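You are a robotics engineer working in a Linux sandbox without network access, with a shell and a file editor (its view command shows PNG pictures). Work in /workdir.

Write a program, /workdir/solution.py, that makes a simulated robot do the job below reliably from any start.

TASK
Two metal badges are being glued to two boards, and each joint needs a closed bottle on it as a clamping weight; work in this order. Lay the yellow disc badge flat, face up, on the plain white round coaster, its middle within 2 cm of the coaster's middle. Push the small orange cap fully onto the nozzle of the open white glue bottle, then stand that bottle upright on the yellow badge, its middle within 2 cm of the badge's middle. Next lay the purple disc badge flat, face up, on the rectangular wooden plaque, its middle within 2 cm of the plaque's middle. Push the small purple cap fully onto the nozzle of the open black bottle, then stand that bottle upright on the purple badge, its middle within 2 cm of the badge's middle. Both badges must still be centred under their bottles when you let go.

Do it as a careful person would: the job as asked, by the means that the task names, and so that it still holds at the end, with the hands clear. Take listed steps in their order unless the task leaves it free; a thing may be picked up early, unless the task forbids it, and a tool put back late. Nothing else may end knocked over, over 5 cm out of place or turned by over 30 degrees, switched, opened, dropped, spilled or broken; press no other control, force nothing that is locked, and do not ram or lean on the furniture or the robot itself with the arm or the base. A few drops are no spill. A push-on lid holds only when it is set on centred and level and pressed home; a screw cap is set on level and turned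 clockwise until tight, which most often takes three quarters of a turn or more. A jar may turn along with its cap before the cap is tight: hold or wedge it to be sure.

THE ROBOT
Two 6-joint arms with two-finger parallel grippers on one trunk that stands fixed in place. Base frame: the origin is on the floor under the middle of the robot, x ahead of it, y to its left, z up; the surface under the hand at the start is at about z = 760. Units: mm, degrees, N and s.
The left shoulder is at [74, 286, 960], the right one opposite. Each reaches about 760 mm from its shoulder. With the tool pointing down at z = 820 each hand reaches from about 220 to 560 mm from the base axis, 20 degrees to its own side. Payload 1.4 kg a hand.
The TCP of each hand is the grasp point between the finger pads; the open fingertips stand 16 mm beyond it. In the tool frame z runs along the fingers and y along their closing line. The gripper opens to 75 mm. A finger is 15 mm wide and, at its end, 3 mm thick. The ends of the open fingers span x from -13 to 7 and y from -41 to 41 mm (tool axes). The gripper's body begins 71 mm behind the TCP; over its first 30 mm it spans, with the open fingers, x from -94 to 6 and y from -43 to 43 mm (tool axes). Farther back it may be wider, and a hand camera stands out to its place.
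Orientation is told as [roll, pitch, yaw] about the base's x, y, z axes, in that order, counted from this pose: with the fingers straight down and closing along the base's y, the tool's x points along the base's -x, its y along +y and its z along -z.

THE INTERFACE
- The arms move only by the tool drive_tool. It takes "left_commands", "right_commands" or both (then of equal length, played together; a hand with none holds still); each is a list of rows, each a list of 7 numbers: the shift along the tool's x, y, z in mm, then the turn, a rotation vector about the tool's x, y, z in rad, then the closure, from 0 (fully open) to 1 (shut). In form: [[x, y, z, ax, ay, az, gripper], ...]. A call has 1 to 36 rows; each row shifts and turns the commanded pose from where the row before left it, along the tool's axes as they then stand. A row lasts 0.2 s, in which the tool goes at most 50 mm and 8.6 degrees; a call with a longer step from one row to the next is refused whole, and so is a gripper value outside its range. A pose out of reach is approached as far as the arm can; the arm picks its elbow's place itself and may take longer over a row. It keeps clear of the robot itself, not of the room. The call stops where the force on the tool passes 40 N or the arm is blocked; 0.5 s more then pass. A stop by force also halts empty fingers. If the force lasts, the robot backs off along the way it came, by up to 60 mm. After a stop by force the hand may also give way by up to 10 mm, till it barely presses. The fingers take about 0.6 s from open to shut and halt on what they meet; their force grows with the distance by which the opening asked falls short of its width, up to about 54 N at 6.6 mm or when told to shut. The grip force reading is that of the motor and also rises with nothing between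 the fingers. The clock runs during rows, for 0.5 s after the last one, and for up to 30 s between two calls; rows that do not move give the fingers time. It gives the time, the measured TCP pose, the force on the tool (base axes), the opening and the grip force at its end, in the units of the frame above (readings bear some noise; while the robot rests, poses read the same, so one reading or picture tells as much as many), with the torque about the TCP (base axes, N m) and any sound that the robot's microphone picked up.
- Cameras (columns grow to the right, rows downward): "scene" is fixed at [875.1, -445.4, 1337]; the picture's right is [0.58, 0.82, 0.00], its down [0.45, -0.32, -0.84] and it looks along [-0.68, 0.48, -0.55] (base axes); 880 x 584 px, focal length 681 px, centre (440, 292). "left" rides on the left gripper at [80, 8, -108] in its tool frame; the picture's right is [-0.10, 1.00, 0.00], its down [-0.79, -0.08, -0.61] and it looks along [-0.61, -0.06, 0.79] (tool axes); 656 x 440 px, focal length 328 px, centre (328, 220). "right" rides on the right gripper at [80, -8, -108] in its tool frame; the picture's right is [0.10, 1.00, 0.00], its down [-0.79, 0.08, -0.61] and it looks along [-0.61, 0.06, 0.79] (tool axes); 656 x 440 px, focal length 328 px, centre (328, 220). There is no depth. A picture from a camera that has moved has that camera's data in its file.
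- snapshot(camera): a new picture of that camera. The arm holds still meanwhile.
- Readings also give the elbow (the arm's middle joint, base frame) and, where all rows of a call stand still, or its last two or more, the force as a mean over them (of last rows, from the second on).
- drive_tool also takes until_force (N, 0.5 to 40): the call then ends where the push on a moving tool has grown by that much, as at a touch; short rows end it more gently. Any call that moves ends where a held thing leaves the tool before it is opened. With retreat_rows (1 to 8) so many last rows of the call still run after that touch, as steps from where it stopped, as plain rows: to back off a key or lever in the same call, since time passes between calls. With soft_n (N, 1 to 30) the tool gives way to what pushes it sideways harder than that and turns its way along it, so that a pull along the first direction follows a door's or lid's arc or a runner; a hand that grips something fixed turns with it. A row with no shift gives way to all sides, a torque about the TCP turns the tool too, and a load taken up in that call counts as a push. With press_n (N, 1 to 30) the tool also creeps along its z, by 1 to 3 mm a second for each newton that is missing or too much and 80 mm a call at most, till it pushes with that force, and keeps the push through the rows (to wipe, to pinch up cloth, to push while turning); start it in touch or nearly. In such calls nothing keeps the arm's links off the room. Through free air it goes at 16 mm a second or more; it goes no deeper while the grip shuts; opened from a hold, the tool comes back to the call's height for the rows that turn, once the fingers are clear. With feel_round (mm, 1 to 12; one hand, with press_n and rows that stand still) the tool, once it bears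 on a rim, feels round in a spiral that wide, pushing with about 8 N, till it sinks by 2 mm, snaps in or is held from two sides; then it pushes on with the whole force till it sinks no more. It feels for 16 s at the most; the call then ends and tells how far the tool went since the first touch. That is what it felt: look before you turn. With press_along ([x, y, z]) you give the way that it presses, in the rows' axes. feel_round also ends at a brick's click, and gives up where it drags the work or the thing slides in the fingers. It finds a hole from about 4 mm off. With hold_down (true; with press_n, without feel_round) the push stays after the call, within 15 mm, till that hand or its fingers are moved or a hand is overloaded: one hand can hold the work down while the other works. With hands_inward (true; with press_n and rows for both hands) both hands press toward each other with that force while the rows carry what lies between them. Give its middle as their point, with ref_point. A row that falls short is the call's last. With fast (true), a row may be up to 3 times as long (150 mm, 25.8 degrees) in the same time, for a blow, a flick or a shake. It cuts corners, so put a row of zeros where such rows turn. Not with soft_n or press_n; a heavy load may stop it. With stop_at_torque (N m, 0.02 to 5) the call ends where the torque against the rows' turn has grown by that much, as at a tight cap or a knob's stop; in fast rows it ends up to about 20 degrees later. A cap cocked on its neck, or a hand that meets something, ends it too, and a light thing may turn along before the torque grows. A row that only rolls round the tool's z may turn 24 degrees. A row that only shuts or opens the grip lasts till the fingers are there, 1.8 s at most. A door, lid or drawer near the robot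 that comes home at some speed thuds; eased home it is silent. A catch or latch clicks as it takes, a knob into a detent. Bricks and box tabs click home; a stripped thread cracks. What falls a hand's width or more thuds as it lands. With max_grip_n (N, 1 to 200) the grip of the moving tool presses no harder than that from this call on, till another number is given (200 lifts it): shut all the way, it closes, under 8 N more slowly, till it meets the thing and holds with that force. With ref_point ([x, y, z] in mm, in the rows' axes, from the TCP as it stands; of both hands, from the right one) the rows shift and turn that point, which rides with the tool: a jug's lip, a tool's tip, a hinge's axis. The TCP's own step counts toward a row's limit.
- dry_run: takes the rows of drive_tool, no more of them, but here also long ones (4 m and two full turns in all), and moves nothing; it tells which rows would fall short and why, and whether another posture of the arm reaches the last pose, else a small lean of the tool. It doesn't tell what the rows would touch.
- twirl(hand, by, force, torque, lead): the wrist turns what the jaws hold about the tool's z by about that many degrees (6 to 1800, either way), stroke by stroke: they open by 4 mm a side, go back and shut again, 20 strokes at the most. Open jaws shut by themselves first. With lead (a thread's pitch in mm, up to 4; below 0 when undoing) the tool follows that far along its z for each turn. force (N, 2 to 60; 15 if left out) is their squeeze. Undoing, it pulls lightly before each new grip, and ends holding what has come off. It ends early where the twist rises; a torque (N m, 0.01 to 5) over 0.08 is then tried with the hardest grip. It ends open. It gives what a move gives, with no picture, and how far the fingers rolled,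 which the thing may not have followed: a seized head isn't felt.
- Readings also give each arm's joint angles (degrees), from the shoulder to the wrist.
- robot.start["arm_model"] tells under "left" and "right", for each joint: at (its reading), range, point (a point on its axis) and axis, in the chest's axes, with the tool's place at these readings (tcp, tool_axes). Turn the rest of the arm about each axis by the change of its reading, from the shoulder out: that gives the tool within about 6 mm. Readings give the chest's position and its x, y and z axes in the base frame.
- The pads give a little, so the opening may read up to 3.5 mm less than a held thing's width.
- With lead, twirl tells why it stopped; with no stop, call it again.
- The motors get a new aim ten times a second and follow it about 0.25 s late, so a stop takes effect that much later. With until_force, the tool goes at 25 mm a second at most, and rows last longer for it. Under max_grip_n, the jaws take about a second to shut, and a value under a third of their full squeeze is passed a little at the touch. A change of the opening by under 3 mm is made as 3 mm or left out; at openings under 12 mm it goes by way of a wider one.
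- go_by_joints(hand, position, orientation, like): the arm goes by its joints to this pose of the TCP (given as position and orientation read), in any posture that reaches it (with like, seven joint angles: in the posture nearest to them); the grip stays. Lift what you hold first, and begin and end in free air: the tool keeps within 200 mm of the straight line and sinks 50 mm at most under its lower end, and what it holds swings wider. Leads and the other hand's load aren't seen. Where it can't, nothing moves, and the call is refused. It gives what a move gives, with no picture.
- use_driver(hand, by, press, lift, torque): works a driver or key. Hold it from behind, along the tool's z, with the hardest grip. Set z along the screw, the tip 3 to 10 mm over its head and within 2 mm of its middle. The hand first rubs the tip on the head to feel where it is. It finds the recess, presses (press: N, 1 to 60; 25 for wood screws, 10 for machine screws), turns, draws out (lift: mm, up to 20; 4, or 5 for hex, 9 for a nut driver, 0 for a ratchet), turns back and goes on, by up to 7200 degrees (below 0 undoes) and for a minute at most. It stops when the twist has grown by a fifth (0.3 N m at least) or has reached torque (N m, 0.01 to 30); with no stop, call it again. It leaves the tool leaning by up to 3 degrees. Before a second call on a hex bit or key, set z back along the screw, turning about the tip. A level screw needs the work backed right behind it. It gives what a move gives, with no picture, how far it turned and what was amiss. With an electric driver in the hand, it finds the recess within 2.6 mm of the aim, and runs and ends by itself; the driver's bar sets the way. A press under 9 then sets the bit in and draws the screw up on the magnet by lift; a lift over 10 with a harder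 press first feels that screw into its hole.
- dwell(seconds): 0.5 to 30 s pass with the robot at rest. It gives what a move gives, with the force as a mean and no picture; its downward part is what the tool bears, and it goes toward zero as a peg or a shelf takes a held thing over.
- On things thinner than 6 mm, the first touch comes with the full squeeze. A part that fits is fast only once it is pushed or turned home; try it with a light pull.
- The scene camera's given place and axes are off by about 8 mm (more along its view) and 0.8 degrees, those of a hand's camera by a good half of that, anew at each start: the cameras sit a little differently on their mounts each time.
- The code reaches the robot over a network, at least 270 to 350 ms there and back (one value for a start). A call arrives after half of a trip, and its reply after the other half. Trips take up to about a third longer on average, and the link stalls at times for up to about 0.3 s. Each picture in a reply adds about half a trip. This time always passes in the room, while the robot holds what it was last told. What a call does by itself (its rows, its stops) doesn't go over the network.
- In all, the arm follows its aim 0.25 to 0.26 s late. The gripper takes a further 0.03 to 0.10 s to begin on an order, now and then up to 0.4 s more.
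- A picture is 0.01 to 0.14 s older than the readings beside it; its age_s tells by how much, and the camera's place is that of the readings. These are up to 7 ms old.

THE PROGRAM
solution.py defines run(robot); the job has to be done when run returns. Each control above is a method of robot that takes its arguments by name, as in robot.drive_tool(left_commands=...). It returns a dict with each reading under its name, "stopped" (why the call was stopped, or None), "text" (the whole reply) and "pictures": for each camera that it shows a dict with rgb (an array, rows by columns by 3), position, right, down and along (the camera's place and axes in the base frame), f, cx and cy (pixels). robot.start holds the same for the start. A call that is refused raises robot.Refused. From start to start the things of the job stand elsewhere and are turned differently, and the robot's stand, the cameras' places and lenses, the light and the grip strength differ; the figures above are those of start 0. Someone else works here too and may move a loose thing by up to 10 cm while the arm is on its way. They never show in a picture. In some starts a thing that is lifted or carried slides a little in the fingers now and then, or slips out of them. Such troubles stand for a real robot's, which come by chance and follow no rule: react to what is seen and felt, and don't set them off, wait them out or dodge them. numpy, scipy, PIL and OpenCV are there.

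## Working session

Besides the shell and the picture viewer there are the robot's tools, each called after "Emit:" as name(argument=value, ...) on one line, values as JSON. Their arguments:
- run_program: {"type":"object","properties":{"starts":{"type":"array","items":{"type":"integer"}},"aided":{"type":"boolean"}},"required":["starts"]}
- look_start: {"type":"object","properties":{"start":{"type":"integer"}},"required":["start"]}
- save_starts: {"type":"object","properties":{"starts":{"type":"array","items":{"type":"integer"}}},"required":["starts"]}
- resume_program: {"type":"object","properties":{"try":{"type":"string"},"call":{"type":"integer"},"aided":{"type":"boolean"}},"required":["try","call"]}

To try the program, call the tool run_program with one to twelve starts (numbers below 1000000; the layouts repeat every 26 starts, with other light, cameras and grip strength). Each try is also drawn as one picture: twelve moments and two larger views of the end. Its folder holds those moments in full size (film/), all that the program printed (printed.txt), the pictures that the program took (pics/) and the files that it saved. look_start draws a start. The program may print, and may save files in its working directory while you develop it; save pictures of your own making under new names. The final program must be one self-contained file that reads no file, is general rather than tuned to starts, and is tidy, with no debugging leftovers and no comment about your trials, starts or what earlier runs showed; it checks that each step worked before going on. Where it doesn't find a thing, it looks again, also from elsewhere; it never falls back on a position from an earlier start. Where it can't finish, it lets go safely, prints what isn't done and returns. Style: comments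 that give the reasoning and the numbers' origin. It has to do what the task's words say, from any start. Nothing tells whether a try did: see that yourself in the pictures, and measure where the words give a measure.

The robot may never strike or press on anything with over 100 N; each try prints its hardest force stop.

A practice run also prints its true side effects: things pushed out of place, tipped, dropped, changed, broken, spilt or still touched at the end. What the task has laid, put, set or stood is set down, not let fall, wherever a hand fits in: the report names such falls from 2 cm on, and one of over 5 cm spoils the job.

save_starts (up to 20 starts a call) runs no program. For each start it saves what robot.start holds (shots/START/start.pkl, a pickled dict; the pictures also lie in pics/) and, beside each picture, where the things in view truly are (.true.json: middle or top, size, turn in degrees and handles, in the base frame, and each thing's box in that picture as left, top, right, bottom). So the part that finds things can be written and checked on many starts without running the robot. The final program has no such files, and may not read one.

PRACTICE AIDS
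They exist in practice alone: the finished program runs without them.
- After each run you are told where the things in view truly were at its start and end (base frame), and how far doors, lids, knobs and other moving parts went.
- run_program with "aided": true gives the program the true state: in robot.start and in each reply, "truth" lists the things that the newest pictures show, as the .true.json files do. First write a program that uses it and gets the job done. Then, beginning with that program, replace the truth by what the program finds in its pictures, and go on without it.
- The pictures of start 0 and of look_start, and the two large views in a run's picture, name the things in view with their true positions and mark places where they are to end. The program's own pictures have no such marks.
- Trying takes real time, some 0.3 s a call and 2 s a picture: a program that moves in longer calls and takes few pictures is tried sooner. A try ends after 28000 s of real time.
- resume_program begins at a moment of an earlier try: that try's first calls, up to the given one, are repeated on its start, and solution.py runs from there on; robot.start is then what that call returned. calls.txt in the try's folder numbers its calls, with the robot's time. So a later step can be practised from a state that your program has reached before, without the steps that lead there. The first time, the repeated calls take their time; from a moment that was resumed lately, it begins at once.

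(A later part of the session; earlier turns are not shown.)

```bash
cd /workdir; ls; wc -l src/*; cat src/a_geometry.py
```

```text
build.py
cal0.py
cal1.py
cal2.py
cal3.py
cal4.py
cams.pkl
colors.py
colors2.py
dev.py
devwrap.py
dump.py
e1.py
e2.py
e3.py
e4.py
ed.py
exp_base.py
fing.pkl
fing.py
kin.py
lags.npy
mont.py
pics
replay.py
runs
shapecal.py
shots
show.py
solution.py
src
src_v1
start0
t_close.py
t_dq.py
t_fric.py
t_lag.py
t_lag2.py
t_lag3.py
t_outlook.py
t_ov.py
t_prof.py
t_reach.py
t_stiff.py
t_survey.py
vis0.py
  247 src/a_geometry.py
  218 src/b_vision.py
  209 src/c_world.py
  224 src/d_arm.py
  203 src/e_rig.py
  348 src/f_job.py
 1449 total
"""Glue two badges to two boards and weigh each down with a closed bottle.

The arm readings are off by millimetres and degrees, far more than a 16 mm cap
on a nozzle allows.  So every picture is matched against the outlines of the
things of the job, and one filter keeps the places of these things together
with the present error of each arm.  All moves are planned in that corrected
frame.  Units are mm, N and radians, except where a name says degrees.
"""
from types import SimpleNamespace

import cv2
import numpy as np
from scipy.spatial.transform import Rotation

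HANDS = ("left", "right")
UP = np.array([0.0, 0.0, 1.0])
TABLE_Z = 760.0          # given; the filter takes up what it is off by
FULL_OPENING = 75.0      # given


# ------------------------------------------------------------------ geometry

def turn(vector):
    """The rotation matrix of a rotation vector."""
    angle = np.linalg.norm(vector)
    if angle < 1e-12:
        return np.eye(3)
    x, y, z = np.asarray(vector) / angle
    k = np.array([[0, -z, y], [z, 0, -x], [-y, x, 0]])
    return np.eye(3) + np.sin(angle) * k + (1 - np.cos(angle)) * k @ k


def turn_of(matrix):
    return Rotation.from_matrix(matrix).as_rotvec()


def nearest_rotation(columns):
    return Rotation.from_matrix(np.array(columns, float).T).as_matrix()


def length(vector):
    return float(np.linalg.norm(vector))


def ramp(value, zero, one):
    return np.clip((value - zero) / (one - zero), 0, 1)


class Pose:
    """A place and its axes; `a * b` is b, given in a, as seen from outside."""

    def __init__(self, p=(0, 0, 0), axes=np.eye(3)):
        self.p, self.axes = np.array(p, float), np.array(axes, float)

    def __mul__(self, other):
        return Pose(self.p + self.axes @ other.p, self.axes @ other.axes)

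    def inverse(self):
        return Pose(-self.axes.T @ self.p, self.axes.T)

    def carry(self, points):
        return np.asarray(points) @ self.axes.T + self.p

    def moved(self, shift, spin=(0, 0, 0)):
        """Shifted, and turned about its own origin, along the outer axes."""
        return Pose(self.p + shift, turn(spin) @ self.axes)

    def towards(self, other, part):
        return self.moved(part * (other.p - self.p), part * turn_of(other.axes @ self.axes.T))


FINGERS_DOWN = np.diag([-1.0, 1.0, -1.0])     # the tool's axes at roll = pitch = yaw = 0


def level(heading):
    return np.array([np.cos(heading), np.sin(heading), 0.0])


def tool_axes(heading, lean):
    """Fingers closing level, leaning forward by `lean` along `heading`."""
    return turn(heading * UP) @ turn([0, -lean, 0]) @ FINGERS_DOWN


def lathe(*rings):
    """The corners of a convex body of revolution, from its (radius, height) rings."""
    angle = np.linspace(0, 2 * np.pi, 48, endpoint=False)
    return np.vstack([np.c_[r * np.cos(angle), r * np.sin(angle), np.full(48, z)] for r, z in rings])


def block(xs, ys, zs):
    return np.array([[x, y, z] for x in xs for y in ys for z in zs], float)


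def surface_points(parts):
    """Points spread over convex parts: along the lines between any two of their corners."""
    steps = np.linspace(0, 1, 5)[:, None, None]
    points = []
    for part in parts:
        part = part[::4] if len(part) > 40 else part
        first, second = np.triu_indices(len(part), 1)
        points.append((part[first] * (1 - steps) + part[second] * steps).reshape(-1, 3))
    return 2 * np.unique(np.round(np.vstack(points) / 2), axis=0)


# ------------------------------------------------- the things and the gripper

# Shapes as convex parts, measured from pictures, standing on z = 0.  Of the flat
# things only the top face has a clear edge; a badge's overhangs its 38 mm body.
# A bottle is a body with a shoulder, a collar and a tapering nozzle.
COLLAR_Z, NOZZLE_Z = 122.0, 144.0
CAP = lathe((7.7, 0.3), (7.7, 27))
BOTTLE = [lathe((24.1, 0), (24.1, 99.5), (10.9, 114.3)), lathe((10.9, 114.3), (10.9, COLLAR_Z))]
NOZZLE = lathe((5.5, COLLAR_Z), (5.5, 129.5), (1.9, NOZZLE_Z))
SHAPES = {
    "badge": [lathe((21.5, 4.2), (8, 5.8))],
    "coaster": [lathe((45.2, 4))],
    "plaque": [block((-64.4, 64.4), (-44.6, 44.6), (12.7,))],
    "cap": [CAP],
    "bottle": BOTTLE + [NOZZLE],
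}
# (radius, height) of the body that can be gripped or bumped into
SIZES = {"badge": (19.0, 6.0), "coaster": (45.0, 4.0), "plaque": (79.0, 14.0),
         "cap": (8.0, 27.0), "bottle": (24.0, 149.0)}
# name: kind, colour class
THINGS = {
    "white bottle": ("bottle", "pale"), "black bottle": ("bottle", "dark"),
    "orange cap": ("cap", "orange"), "purple cap": ("cap", "purple"),
    "yellow badge": ("badge", "yellow"), "purple badge": ("badge", "purple"),
    "coaster": ("coaster", "white"), "plaque": ("plaque", "beige"),
}

# A finger's outline as its camera sees it: (x, distance outward from the pad,
# z) in tool axes, down the outer edge to the tip and back up the far edge.
FINGER_OUTLINE = np.array([
    [6.5, 19.7, -41], [6.5, 13.0, -25], [6.5, 7.0, -10.5], [6.5, 4.9, 3], [6.5, 2.7, 15],
    [6.5, 0, 15], [-4.5, 0, 15], [-11.9, 0, 7], [-18.5, 0, -1], [-32.8, 0, -23]])
FINGERTIP = np.array([6.5, 0, 15.5])     # the corner that is lowest when the tool leans forward


def gripper_parts(opening):
    """The gripper as convex parts in tool axes: two per finger, then its body."""
    tip = block((-5, 7), (0, 3), (16,))
    knee = block((-26, 7), (0, 7), (-10,))
    root = block((-60, 7), (0, 27), (-57, -71))
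    parts = [(np.vstack(part) + [0, opening / 2, 0]) * [1, side, 1]
             for side in (-1, 1) for part in ((tip, knee), (knee, root))]
    return parts + [block((-94, 7), (-62, 62), (-101, -71))]


# What follows behind the gripper, with some room to spare: the camera on its stalk and the wrist.
CAMERA_AND_WRIST = [block((62, 104), (-28, 28), (-132, -88)), block((0, 70), (-15, 15), (-140, -105)),
                    block((-88, 0), (-45, 45), (-285, -101))]


class Thing:
    def __init__(self, name, slot):
        self.name, self.slot = name, slot       # slot: where the filter keeps x, y and heading
        self.kind, self.colour = THINGS[name]
        self.radius, self.height = SIZES[self.kind]
        self.known = False                      # has a place in the filter
        self.last_seen = None                   # where to begin the search when it is lost
        self.ruled_out = []                     # places where a close look did not find it
        self.touched = False                    # a hand has been at it, so it may have fallen over
        self.lying = False                      # on its side
        self.floor = TABLE_Z                    # the height of what it rests on
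        self.holder = None                      # the arm that holds it
        self.gripped = self.in_hand = None      # then: its pose in tool axes, as taken and as last seen
        self.cap = None                         # of a bottle: the cap that is on it
        self.bottle = None                      # of a cap: the bottle it is on

    def parts(self):
        return BOTTLE + [CAP + COLLAR_Z * UP] if self.cap else SHAPES[self.kind]

    def outline(self, view, pose):
        points, normals = view.outline([pose.carry(part) for part in self.parts()])
        # A bottle's foot is left out: the label's edge just above it is easily taken for it.
        keep = pose.inverse().carry(points)[:, 2] > (12 if self.kind == "bottle" else -1)
        return points[keep], normals[keep]

    def loose(self):
        return self.holder is None and self.bottle is None

    def top(self):
        return self.floor + (2 * self.radius if self.lying else self.height)

    def resting(self, x, y, heading, lying, floor):
        """Its pose with its middle over (x, y); lying, its top points along the heading."""
        spot = Pose([x, y, floor], turn(heading * UP))
        if lying:
            return spot * Pose([-self.height / 2, 0, self.radius], turn([0, np.pi / 2, 0]))
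        return spot


# ---------------------------------------------------------------- kinematics

class Linkage:
    """One arm's six moving joints, from the model that the robot hands over."""

    def __init__(self, start, hand):
        model = start["arm_model"][hand]
        self.used = [i for i, (low, high) in enumerate(model["range"]) if high > low]
        chest = Pose(start["chest position"], nearest_rotation(start["chest axes"]))
        self.rest = np.radians(model["at"])[self.used]
        self.limits = np.radians(model["range"])[self.used]
        self.points = chest.carry(model["point"])[self.used]
        self.axes = np.array(model["axis"])[self.used] @ chest.axes.T
        self.tool = chest * Pose(model["tcp"], nearest_rotation(model["tool_axes"]))

    def forward(self, angles):
        """The tool's pose, and each joint's point and axis."""
        frame, points, axes = Pose(), [], []
        for point, axis, change in zip(self.points, self.axes, angles - self.rest):
            points.append(frame.carry(point))
            axes.append(frame.axes @ axis)
            spin = turn(axis * change)
            frame = frame * Pose(point - spin @ point, spin)
        return frame * self.tool, np.array(points), np.array(axes)

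    def slope(self, angles):
        """How the TCP shifts and turns per radian of each joint."""
        tool, points, axes = self.forward(angles)
        return np.vstack([np.cross(axes, tool.p - points).T, axes.T])

    def solve(self, goal, angles=None):
        """Joint angles for a tool pose (damped least squares), or None."""
        angles = self.rest if angles is None else angles
        lever = 200.0      # weighs a radian like the shift it makes over the hand's length
        for _ in range(30):
            tool, points, axes = self.forward(angles)
            miss = np.r_[goal.p - tool.p, lever * turn_of(goal.axes @ tool.axes.T)]
            if length(miss) < 0.05:
                return angles
            slope = np.vstack([np.cross(axes, tool.p - points).T, lever * axes.T])
            step = np.linalg.solve(slope.T @ slope + min(100, 10 * length(miss)) * np.eye(6), slope.T @ miss)
            angles = np.clip(angles + step * min(1, 0.35 / np.abs(step).max()), *self.limits.T)
        return None

    def slack(self, angles):
        """How far the tightest joint is from its limit; the elbow's limit is the stretched arm."""
        return float(np.minimum(angles - self.limits[:, 0], self.limits[:, 1] - angles).min())

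    def heading_to(self, point):
        return float(np.arctan2(*(point - self.points[0])[1::-1]))


class Setback(Exception):
    """A step did not work; the job is taken up again from what the cameras then show."""
```

```bash
cd /workdir; cat src/b_vision.py src/c_world.py
```

```text
# ------------------------------------------------------------------ pictures

# From red, green and blue to brightness, red over green and green over blue.
TONES = np.float32([[0, 1, 0], [1, -1, 1], [0, 0, -1]])


def sample(image, pixels):
    """The image's values at pixel positions of any array shape."""
    grid = pixels.reshape(-1, 2).astype(np.float32)
    count = len(grid)
    grid = np.pad(grid, ((0, -count % 1024), (0, 0))).reshape(-1, 1024, 2)   # remap takes short rows only
    values = cv2.remap(image, grid, None, cv2.INTER_LINEAR, borderMode=cv2.BORDER_REPLICATE)
    return values.reshape(-1, *image.shape[2:])[:count].reshape(*pixels.shape[:-1], *image.shape[2:])


def within(polygon, pixels):
    sides = np.roll(polygon, -1, 0) - polygon
    outward = np.c_[sides[:, 1], -sides[:, 0]]
    return (pixels @ outward.T < (polygon * outward).sum(1)).all(1)


class View:
    """One picture, with the pose that its camera is believed to have had."""

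    def __init__(self, picture, pose):
        self.pose, self.focal = pose, picture["f"]
        self.centre = np.array([picture["cx"], picture["cy"]]) - 0.5
        self.smooth = cv2.GaussianBlur(picture["rgb"].astype(np.float32), (0, 0), 0.7)
        self.size = np.array(self.smooth.shape[1::-1])
        self.classes = {}

    def sort_colours(self):
        """Grade each pixel from 0 to 1 for each colour class.

        The wood of the table serves as the white balance.  Each ramp lies about
        midway between the measured tones of a thing and of what it could be
        mistaken for."""
        image = np.log(self.smooth + 6) @ TONES      # exposure and colour cast only add constants here
        tones = image[::4, ::4].reshape(-1, 3)
        wood = np.array([0, 0.32, 0.58])
        for spread in (0.25, 0.15):
            near = np.hypot(2 * (tones[:, 1] - wood[1]), tones[:, 2] - wood[2]) < spread
            wood = np.median(tones[near] if near.any() else tones, axis=0)
        light, red, yellow = np.moveaxis(image - np.float32(wood), 2, 0)
        grey = -red - yellow          # 0 for wood, 0.4 for plaque and labels, 0.75 for white
        plain = ramp(yellow, -0.8, -0.65) * ramp(red, -0.5, -0.36) * ramp(red, 0.02, -0.04)
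        pale = plain * ramp(grey, 0.13, 0.28) * ramp(light, -0.95, -0.65)
        self.classes = {
            "yellow": (ramp(yellow - 2 * red, 0.25, 0.5) * ramp(red, 0.12, 0.03) * ramp(red, -0.36, -0.26)
                       * ramp(light, -0.8, -0.5)),
            "orange": ramp(red, 0.18, 0.32) * ramp(yellow, -0.35, -0.15),
            "purple": ramp(yellow, -0.55, -0.75) * ramp(red, -0.24, -0.12) * ramp(red, 0.4, 0.28),
            "white": plain * ramp(grey, 0.45, 0.6) * ramp(light, -0.5, -0.2),
            "beige": pale * ramp(grey, 0.68, 0.56),
            "pale": pale,
            "dark": ramp(light, -0.35, -0.7) * ramp(red, 0.25, 0.12),
        }
        self.classes["label"] = np.maximum(pale, self.classes["dark"])
        self.classes["wood"] = ramp(np.hypot(1.5 * red, yellow), 0.42, 0.28) * ramp(light, -1.0, -0.7)

    def project(self, points):
        """Pixels and depths of points."""
        local = (points - self.pose.p) @ self.pose.axes
        depth = local[..., 2]
        return self.focal * local[..., :2] / np.maximum(depth, 5)[..., None] + self.centre, depth

    def gradient(self, points, normals):
        """How many pixels each point's image moves along its normal per mm of shift."""
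        local = (points - self.pose.p) @ self.pose.axes
        along = -(normals * local[:, :2]).sum(1) / local[:, 2]
        return (self.focal / local[:, 2:] * np.c_[normals, along]) @ self.pose.axes.T

    def cover(self, parts, margin):
        """The depth from which these convex parts hide what lies behind, per pixel."""
        cover = np.full(self.size[::-1], np.inf, np.float32)
        for part in sorted(parts, key=lambda part: -self.project(part)[1].min()):
            pixels, depth = self.project(part)
            if depth.max() > 5:
                hull = cv2.convexHull(np.clip(pixels, -2e4, 2e4).astype(np.int32))
                cv2.fillConvexPoly(cover, hull, float(depth.min()))
                cv2.polylines(cover, [hull], True, float(depth.min()), 2 * margin + 1)
        return cover

    def visible(self, points, cover):
        pixels, depth = self.project(points)
        inside = ((pixels > 3) & (pixels < self.size - 4)).all(-1) & (depth > 15)
        column, row = np.moveaxis(np.clip(pixels, 0, self.size - 1).astype(int), -1, 0)
        return pixels, inside & (depth < cover[row, column])

    def outline(self, parts):
        """Points 2.5 px apart on the outline of convex parts, and its outward normals."""
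        hulls = []
        for part in parts:
            pixels, depth = self.project(part)
            if depth.min() < 15:
                return np.zeros((0, 3)), np.zeros((0, 2))
            corners = cv2.convexHull(pixels.astype(np.float32), returnPoints=False)[:, 0]
            hulls.append((part[corners], pixels[corners]))
        points, normals = [], []
        for corners, pixels in hulls:
            sides = np.roll(pixels, -1, 0) - pixels
            lengths = np.linalg.norm(sides, axis=1) + 1e-9
            starts = np.r_[0, np.cumsum(lengths)]
            way = np.arange(0, starts[-1], max(2.5, starts[-1] / 300))
            side = np.searchsorted(starts, way, side="right") - 1
            part = ((way - starts[side]) / lengths[side])[:, None]
            point = corners[side] * (1 - part) + np.roll(corners, -1, 0)[side] * part
            normal = np.c_[sides[side, 1], -sides[side, 0]] / lengths[side, None]
            outer = np.ones(len(way), bool)
            for _, other in hulls:
                if other is not pixels:
                    outer &= ~within(other, self.project(point)[0] + normal)
            points.append(point[outer])
            normals.append(normal[outer])
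        return np.vstack(points), np.vstack(normals)

    def edges(self, pixels, normals, reach, dark_inside=False):
        """The offset along each normal of the best edge within reach, and its strength."""
        steps = np.arange(-reach - 1.5, reach + 1.6, 0.5)
        line = pixels[:, None] + normals[:, None] * steps[:, None]
        if dark_inside:
            profile = sample(self.smooth, line).mean(2)
            jump = (profile[:, 4:] - profile[:, :-4]) / 60
        else:
            beside = normals[:, None, ::-1] * [-1, 1]
            profile = sum(sample(self.smooth, line + k * beside) for k in (-1, 0, 1)) / 3
            # Contrast is taken relative to the line's mean; the 60 keeps dark channels' noise down.
            profile = profile / (profile.mean(1, keepdims=True) + 60) @ TONES * [1.3, 1.6, 1.4]
            jump = np.linalg.norm(profile[:, 4:] - profile[:, :-4], axis=2)
        steps = steps[2:-2]
        best = np.clip((jump * np.exp(-0.5 * (steps / reach) ** 2)).argmax(1), 1, len(steps) - 2)
        before, peak, after = (jump[np.arange(len(best)), best + k] for k in (-1, 0, 1))
        fraction = np.clip(0.5 * (before - after) / np.minimum(before - 2 * peak + after, -1e-6), -1, 1)
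        return steps[best] + 0.5 * fraction, peak


EDGE_NOISE = 1.0     # px; edges are found to 0.3 px, but neighbours err alike


def fit_outline(view, outline, guess, spread, cover, reach, dark_inside=False):
    """Move a body from its guessed pose until `outline(view, pose)` lies on edges of the picture.

    `spread` is how far it may shift (3 values) and turn (3).  The result tells
    which share of the outline is in sight and which share of that has an edge."""
    change = np.zeros(6)
    for reach in (reach, reach, 0.7 * reach, max(0.5 * reach, 2.0), 2.0, 2.0):
        pose = guess.moved(change[:3], change[3:])
        points, normals = outline(view, pose)
        pixels, seen = view.visible(points, cover)
        if seen.sum() < 8:
            return None
        points, normals, pixels = points[seen], normals[seen], pixels[seen]
        offsets, strength = view.edges(pixels, normals, reach, dark_inside)
        gradient = view.gradient(points, normals)
        slope = np.c_[gradient, np.cross(points - pose.p, gradient)]
        step = np.zeros(6)
        for _ in range(4):
            misses = offsets - slope @ step
            weights = ramp(strength, 0.03, 0.25) / (1 + (4 * misses / reach) ** 2) / EDGE_NOISE ** 2
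            stiffness = slope.T @ (slope * weights[:, None]) + np.diag(spread ** -2.0)
            step = np.linalg.solve(stiffness, slope.T @ (weights * offsets) - change / spread ** 2)
        change += step
    misses = offsets - slope @ step
    return SimpleNamespace(
        pose=guess.moved(change[:3], change[3:]), change=change, stiffness=stiffness, seen=seen.mean(),
        support=np.mean((np.abs(misses) < 1.0) & (strength > 0.08)), count=int(seen.sum()),
        points=pose.inverse().carry(points), normals=normals, weights=weights,
        targets=pixels + normals * offsets[:, None])


def probes(thing, pose, camera):
    """Points that should show the thing's colours, and points around it that should not.

    Gives (colour class, points, whether inside).  Those of a cylinder lie in the
    plane through its axis that faces the camera."""
    around = np.linspace(0, 2 * np.pi, 12, endpoint=False)
    circle = np.c_[np.cos(around), np.sin(around), 0 * around]
    if thing.kind == "plaque":
        frame = np.vstack([block((-1, -0.4, 0.4, 1), (-1, 1), (0,)), block((-1, 1), (-0.4, 0.4), (0,))])
        groups = [(thing.colour, np.vstack([frame * [55, 35, 0], frame[::2] * [30, 20, 0]]) + 14 * UP, True),
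                  (thing.colour, frame * [78, 58, 0] + 7 * UP, False)]
    elif thing.kind in ("badge", "coaster"):
        radius = SHAPES[thing.kind][0][0, 0]
        groups = [(thing.colour, np.vstack([0.8 * circle, 0.45 * circle[::2]]) * radius + 4 * UP, True),
                  (thing.colour, circle * (1.1 * radius + 6) + 3 * UP, False)]
    else:
        sight = pose.inverse().carry(camera) * [1, 1, 0]
        side = np.cross(UP, sight / max(length(sight), 1e-6))

        def sheet(offsets, heights):
            return np.array([side * offset + UP * height for offset in offsets for height in heights])

        if thing.kind == "cap":
            groups = [(thing.colour, sheet((-4.5, 0, 4.5), (3, 10, 17, 24)), True),
                      (thing.colour, np.vstack([sheet((-13, 13), (3, 10, 17, 24)), sheet((0,), (-22, 48))]), False)]
        else:
            # Both bottles wear a pale label; their own colour shows at shoulder and collar.
            groups = [("label", sheet((-17, 0, 17), (8, 30, 50, 70)), True),
                      ("pale", sheet((-18, 18), (28, 42, 56)), True),
                      (thing.colour, np.vstack([sheet((-16, 0, 16), (92, 100)), sheet((0,), (110, 118))]), True),
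                      ("label", np.vstack([sheet((-31, 31), (8, 30, 50, 70, 92)), sheet((-22, 22), (140,))]), False)]
    return [(colour, pose.carry(points), inside) for colour, points, inside in groups]


def colour_scores(view, groups, shifts, cover):
    """How well the probes match when shifted by each of `shifts`: up to 1, and 0 if out of sight."""
    inner, outer = np.ones(len(shifts)), np.zeros(len(shifts))
    for colour, points, inside in groups:
        pixels, seen = view.visible(shifts[:, None] + points, cover)
        # Hidden probes count for nothing; at least half of a group has to speak.
        mean = (sample(view.classes[colour], pixels) * seen).sum(1) / np.maximum(seen.sum(1), len(points) / 2)
        if inside:
            inner = np.minimum(inner, mean)
        else:
            outer = mean
    return inner * (1 - 0.8 * outer)


# ---------------------------------------------------- what is known to be where

# The part of the table that either hand can get at: x from, x to, y from, y to.
WORK_AREA = (170.0, 720.0, -560.0, 600.0)


# Offsets of the joints explain an arm's error up to a rest of this size (mm, rad),
# which is another one once the joints have turned by about POSTURE_SCALE.
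POSTURE_REST = np.array([2.5] * 3 + [0.009] * 3)
POSTURE_SCALE = np.radians(50)


class World:
    """A Kalman filter over the cameras' pose errors and each thing's x, y and heading.

    A camera's error is a shift and a turn; for a hand, six joint offsets follow,
    from which its error in another posture is foreseen."""

    def __init__(self):
        self.slots = {"left": 0, "right": 12, "scene": 24}
        self.things = {name: Thing(name, 30 + 3 * i) for i, name in enumerate(THINGS)}
        self.state = np.zeros(30 + 3 * len(THINGS))
        # The scene camera is said to be off by 8 mm and 0.8 degrees.
        self.variance = np.diag(np.r_[np.zeros(24), [7.0] * 3, [0.01] * 3, [100.0, 100.0, 1.0] * len(THINGS)] ** 2)

    def add_arm(self, hand, slope):
        """A hand is said to be off by "some millimetres and mostly 2 to 6 degrees"."""
        span = slice(self.slots[hand], self.slots[hand] + 12)
        causes = np.vstack([np.eye(6), np.linalg.inv(slope)]) * ([6.0] * 3 + [0.045] * 3)
        self.variance[span, span] = causes @ causes.T
        self.doubt(span.start, POSTURE_REST)

    def foresee(self, hand, before, after, travel, arrived=False):
        """A hand's error after its joints have turned by `travel`, given the arm's two slopes."""
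        slot, keep = self.slots[hand], np.exp(-travel / POSTURE_SCALE)
        step = np.eye(len(self.state))
        step[slot:slot + 6, slot:slot + 12] = np.c_[keep * np.eye(6), after - keep * before]
        state = step @ self.state
        if arrived:
            self.state, self.variance = state, step @ self.variance @ step.T
            self.doubt(slot, POSTURE_REST * np.sqrt(1 - keep ** 2))
        return state[slot:slot + 6]

    def error(self, camera):
        return self.state[self.slots[camera]:][:6]

    def offsets(self, hand):
        return self.state[self.slots[hand] + 6:][:6]

    def corrected(self, camera, read):
        return read.moved(self.error(camera)[:3], self.error(camera)[3:])

    def doubt(self, slot, spread):
        index = np.arange(slot, slot + len(spread))
        self.variance[index, index] += np.square(spread)

    def spread(self, slot, count):
        return np.sqrt(np.diag(self.variance)[slot:slot + count])

    def place(self, thing):
        return self.state[thing.slot:thing.slot + 2].copy()

    def heading(self, thing):
        return self.state[thing.slot + 2]

    def pose(self, thing):
        return thing.resting(*self.state[thing.slot:thing.slot + 3], thing.lying, thing.floor)

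    def standing(self):
        return [thing for thing in self.things.values() if thing.known and thing.loose()]

    def put(self, thing, place, heading=0.0, lying=False, spread=40.0):
        """Give a thing a new place, of which the filter is to know nothing else."""
        span = slice(thing.slot, thing.slot + 3)
        self.state[span] = *place, heading
        self.variance[span, :] = self.variance[:, span] = 0
        self.doubt(thing.slot, [spread, spread, 0.5])
        thing.known, thing.lying = True, lying
        thing.floor = self.floor_at(place, thing)

    def lose(self, thing, place):
        thing.known, thing.last_seen = False, np.array(place)

    def distance(self, thing, points):
        """The level distance of points from a thing's footprint; below 0 inside."""
        x, y, heading = self.state[thing.slot:thing.slot + 3]
        local = (np.asarray(points)[..., :2] - [x, y]) @ turn(heading * UP)[:2, :2]
        if thing.kind == "plaque" or thing.lying:
            beyond = np.abs(local) - ([thing.height / 2, thing.radius] if thing.lying else [65, 45])
            return np.linalg.norm(np.maximum(beyond, 0), axis=-1) + np.minimum(beyond.max(-1), 0)
        return np.linalg.norm(local, axis=-1) - thing.radius

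    def floor_at(self, place, thing):
        """The height at which a thing would rest there: boards carry all, badges carry bottles."""
        carriers = {"coaster": (), "plaque": (), "badge": ("coaster", "plaque")}.get(
            thing.kind, ("coaster", "plaque", "badge"))
        return max([TABLE_Z] + [other.top() for other in self.standing()
                                if other.kind in carriers and self.distance(other, place) < 0])

    def absorb(self, camera, view, read, mount, matches):
        """Update the filter from matched outlines, dropping from `matches` those that it doesn't believe."""
        slot, moved = self.slots[camera], []

        def solve(variance):
            prior, state = np.linalg.inv(variance), self.state.copy()
            for _ in range(4):
                carrier = read.moved(state[slot:slot + 3], state[slot + 3:slot + 6])
                view.pose = carrier * mount
                stiffness, pull = prior.copy(), prior @ (self.state - state)
                cost = (self.state - state) @ pull
                for thing, match in matches.items():
                    x, y, heading = state[thing.slot:thing.slot + 3]
                    points = thing.resting(x, y, heading, thing.lying, thing.floor).carry(match.points)
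                    misses = ((match.targets - view.project(points)[0]) * match.normals).sum(1)
                    gradient = view.gradient(points, match.normals)
                    slope = np.zeros((len(points), len(state)))
                    slope[:, slot:slot + 6] = -np.c_[gradient, np.cross(points - carrier.p, gradient)]
                    slope[:, thing.slot:thing.slot + 2] = gradient[:, :2]
                    if thing.kind == "plaque" or thing.lying:
                        slope[:, thing.slot + 2] = np.cross(points - [x, y, 0], gradient)[:, 2]
                    stiffness += slope.T @ (slope * match.weights[:, None])
                    pull += slope.T @ (match.weights * misses)
                    cost += match.weights @ misses ** 2
                state += np.linalg.solve(stiffness, pull)
            return cost, state, stiffness

        def freed(thing):
            variance = self.variance.copy()
            variance[thing.slot + np.arange(3), thing.slot + np.arange(3)] += np.square([60, 60, 0.5])
            return variance

        for thing in matches:
            self.doubt(thing.slot, [0.4, 0.4, 0.003])      # what the shapes are off by; keeps the filter humble
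        cost, state, stiffness = solve(self.variance)
        # A thing has been moved if letting it go explains the picture far better (5 sigma).
        # But an outline that is seen only in part has more likely caught on a false edge.
        while cost > 25 and len(moved) < len(matches):
            costs = {thing: solve(freed(thing))[0] for thing in matches if thing not in moved}
            thing = min(costs, key=costs.get)
            if cost - costs[thing] < 25:
                break
            if matches[thing].seen * matches[thing].support > 0.65:
                moved.append(thing)
                self.variance = freed(thing)
            else:
                del matches[thing]
            cost, state, stiffness = solve(self.variance)
        variance = np.linalg.inv(stiffness)
        self.state, self.variance = state, (variance + variance.T) / 2
        view.pose = self.corrected(camera, read) * mount
        return moved

    def find(self, camera, view, thing, cover, middle, radius, lying, at_hand):
        """Search the table round `middle` by colour, then prove the best places by their outline.

        A thing that is `at_hand` is taken to be turned and raised as it was."""
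        step = max(3.0, min(thing.radius / 3, 8.0))
        offsets = np.arange(-radius, radius + step, step)
        grid = np.stack(np.meshgrid(offsets, offsets), -1).reshape(-1, 2)
        grid = grid[np.hypot(*grid.T) <= radius + step] + middle
        grid = grid[((grid > WORK_AREA[::2]) & (grid < WORK_AREA[1::2])).all(1)]
        headings, floor = [self.heading(thing)], thing.floor
        if not at_hand:
            floor = TABLE_Z
            for place in thing.ruled_out:
                grid = grid[np.hypot(*(grid - place).T) > 12]
            if thing.kind == "plaque" or lying:
                headings = np.arange(0, 2 * np.pi if lying and thing.kind == "bottle" else np.pi, np.pi / 12)
        groups = [probes(thing, thing.resting(*middle, heading, lying, floor), view.pose.p) for heading in headings]
        # A few probes sort out most places cheaply.
        colour, points, _ = groups[0][0]
        shifts = np.c_[grid - middle, np.zeros(len(grid))]
        keep = colour_scores(view, [(colour, points[::4], True)], shifts, cover) > 0.1 if len(grid) else []
        if not np.any(keep):
            return None
        grid, shifts = grid[keep], shifts[keep]
        scores = np.array([colour_scores(view, group, shifts, cover) for group in groups])
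        camera_spread = self.spread(self.slots[camera], 6)
        best = None
        for _ in range(3):
            turned, spot = np.unravel_index(scores.argmax(), scores.shape)
            if scores[turned, spot] < (0.3 if best is None else 0.9 * best.colour):
                break
            # The middle of the plateau round the peak is steadier than the peak.
            near = np.hypot(*(grid - grid[spot]).T) < 1.5 * thing.radius
            place = grid[near & (scores[turned] > 0.9 * scores[turned, spot])].mean(0)
            scores[:, near] = 0
            match = self.prove(view, thing, cover, place, headings[turned], lying, camera_spread, 1.2 * step)
            if match and (best is None or match.merit > best.merit):
                best = match
        return best

    def prove(self, view, thing, cover, place, heading, lying, camera_spread, miss):
        """Fit the thing's outline at a place that is good to `miss` mm; None if it isn't there."""
        guess = thing.resting(*place, heading, lying, self.floor_at(place, thing))
        away = length(guess.p - view.pose.p)
        tilt = camera_spread[3:5].max() + 0.005
        spread = np.array([15, 15, 1 + camera_spread[2] + away * tilt, tilt, tilt, 0.2])
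        match = fit_outline(view, thing.outline, guess, spread, cover, np.clip(miss * view.focal / away, 3, 12))
        if match is None:
            return None
        match.colour = colour_scores(view, probes(thing, match.pose, view.pose.p), np.zeros((1, 3)), cover)[0]
        match.merit = match.colour * match.support * np.sqrt(match.seen)
        match.lying, match.heading = lying, heading + match.change[5]
        match.place = match.pose.carry(UP * thing.height / 2 * lying)[:2]
        plausible = (np.abs(match.change / spread) < 3.5).all()
        return match if plausible and match.seen > 0.4 and match.support > 0.6 and match.colour > 0.35 else None
```

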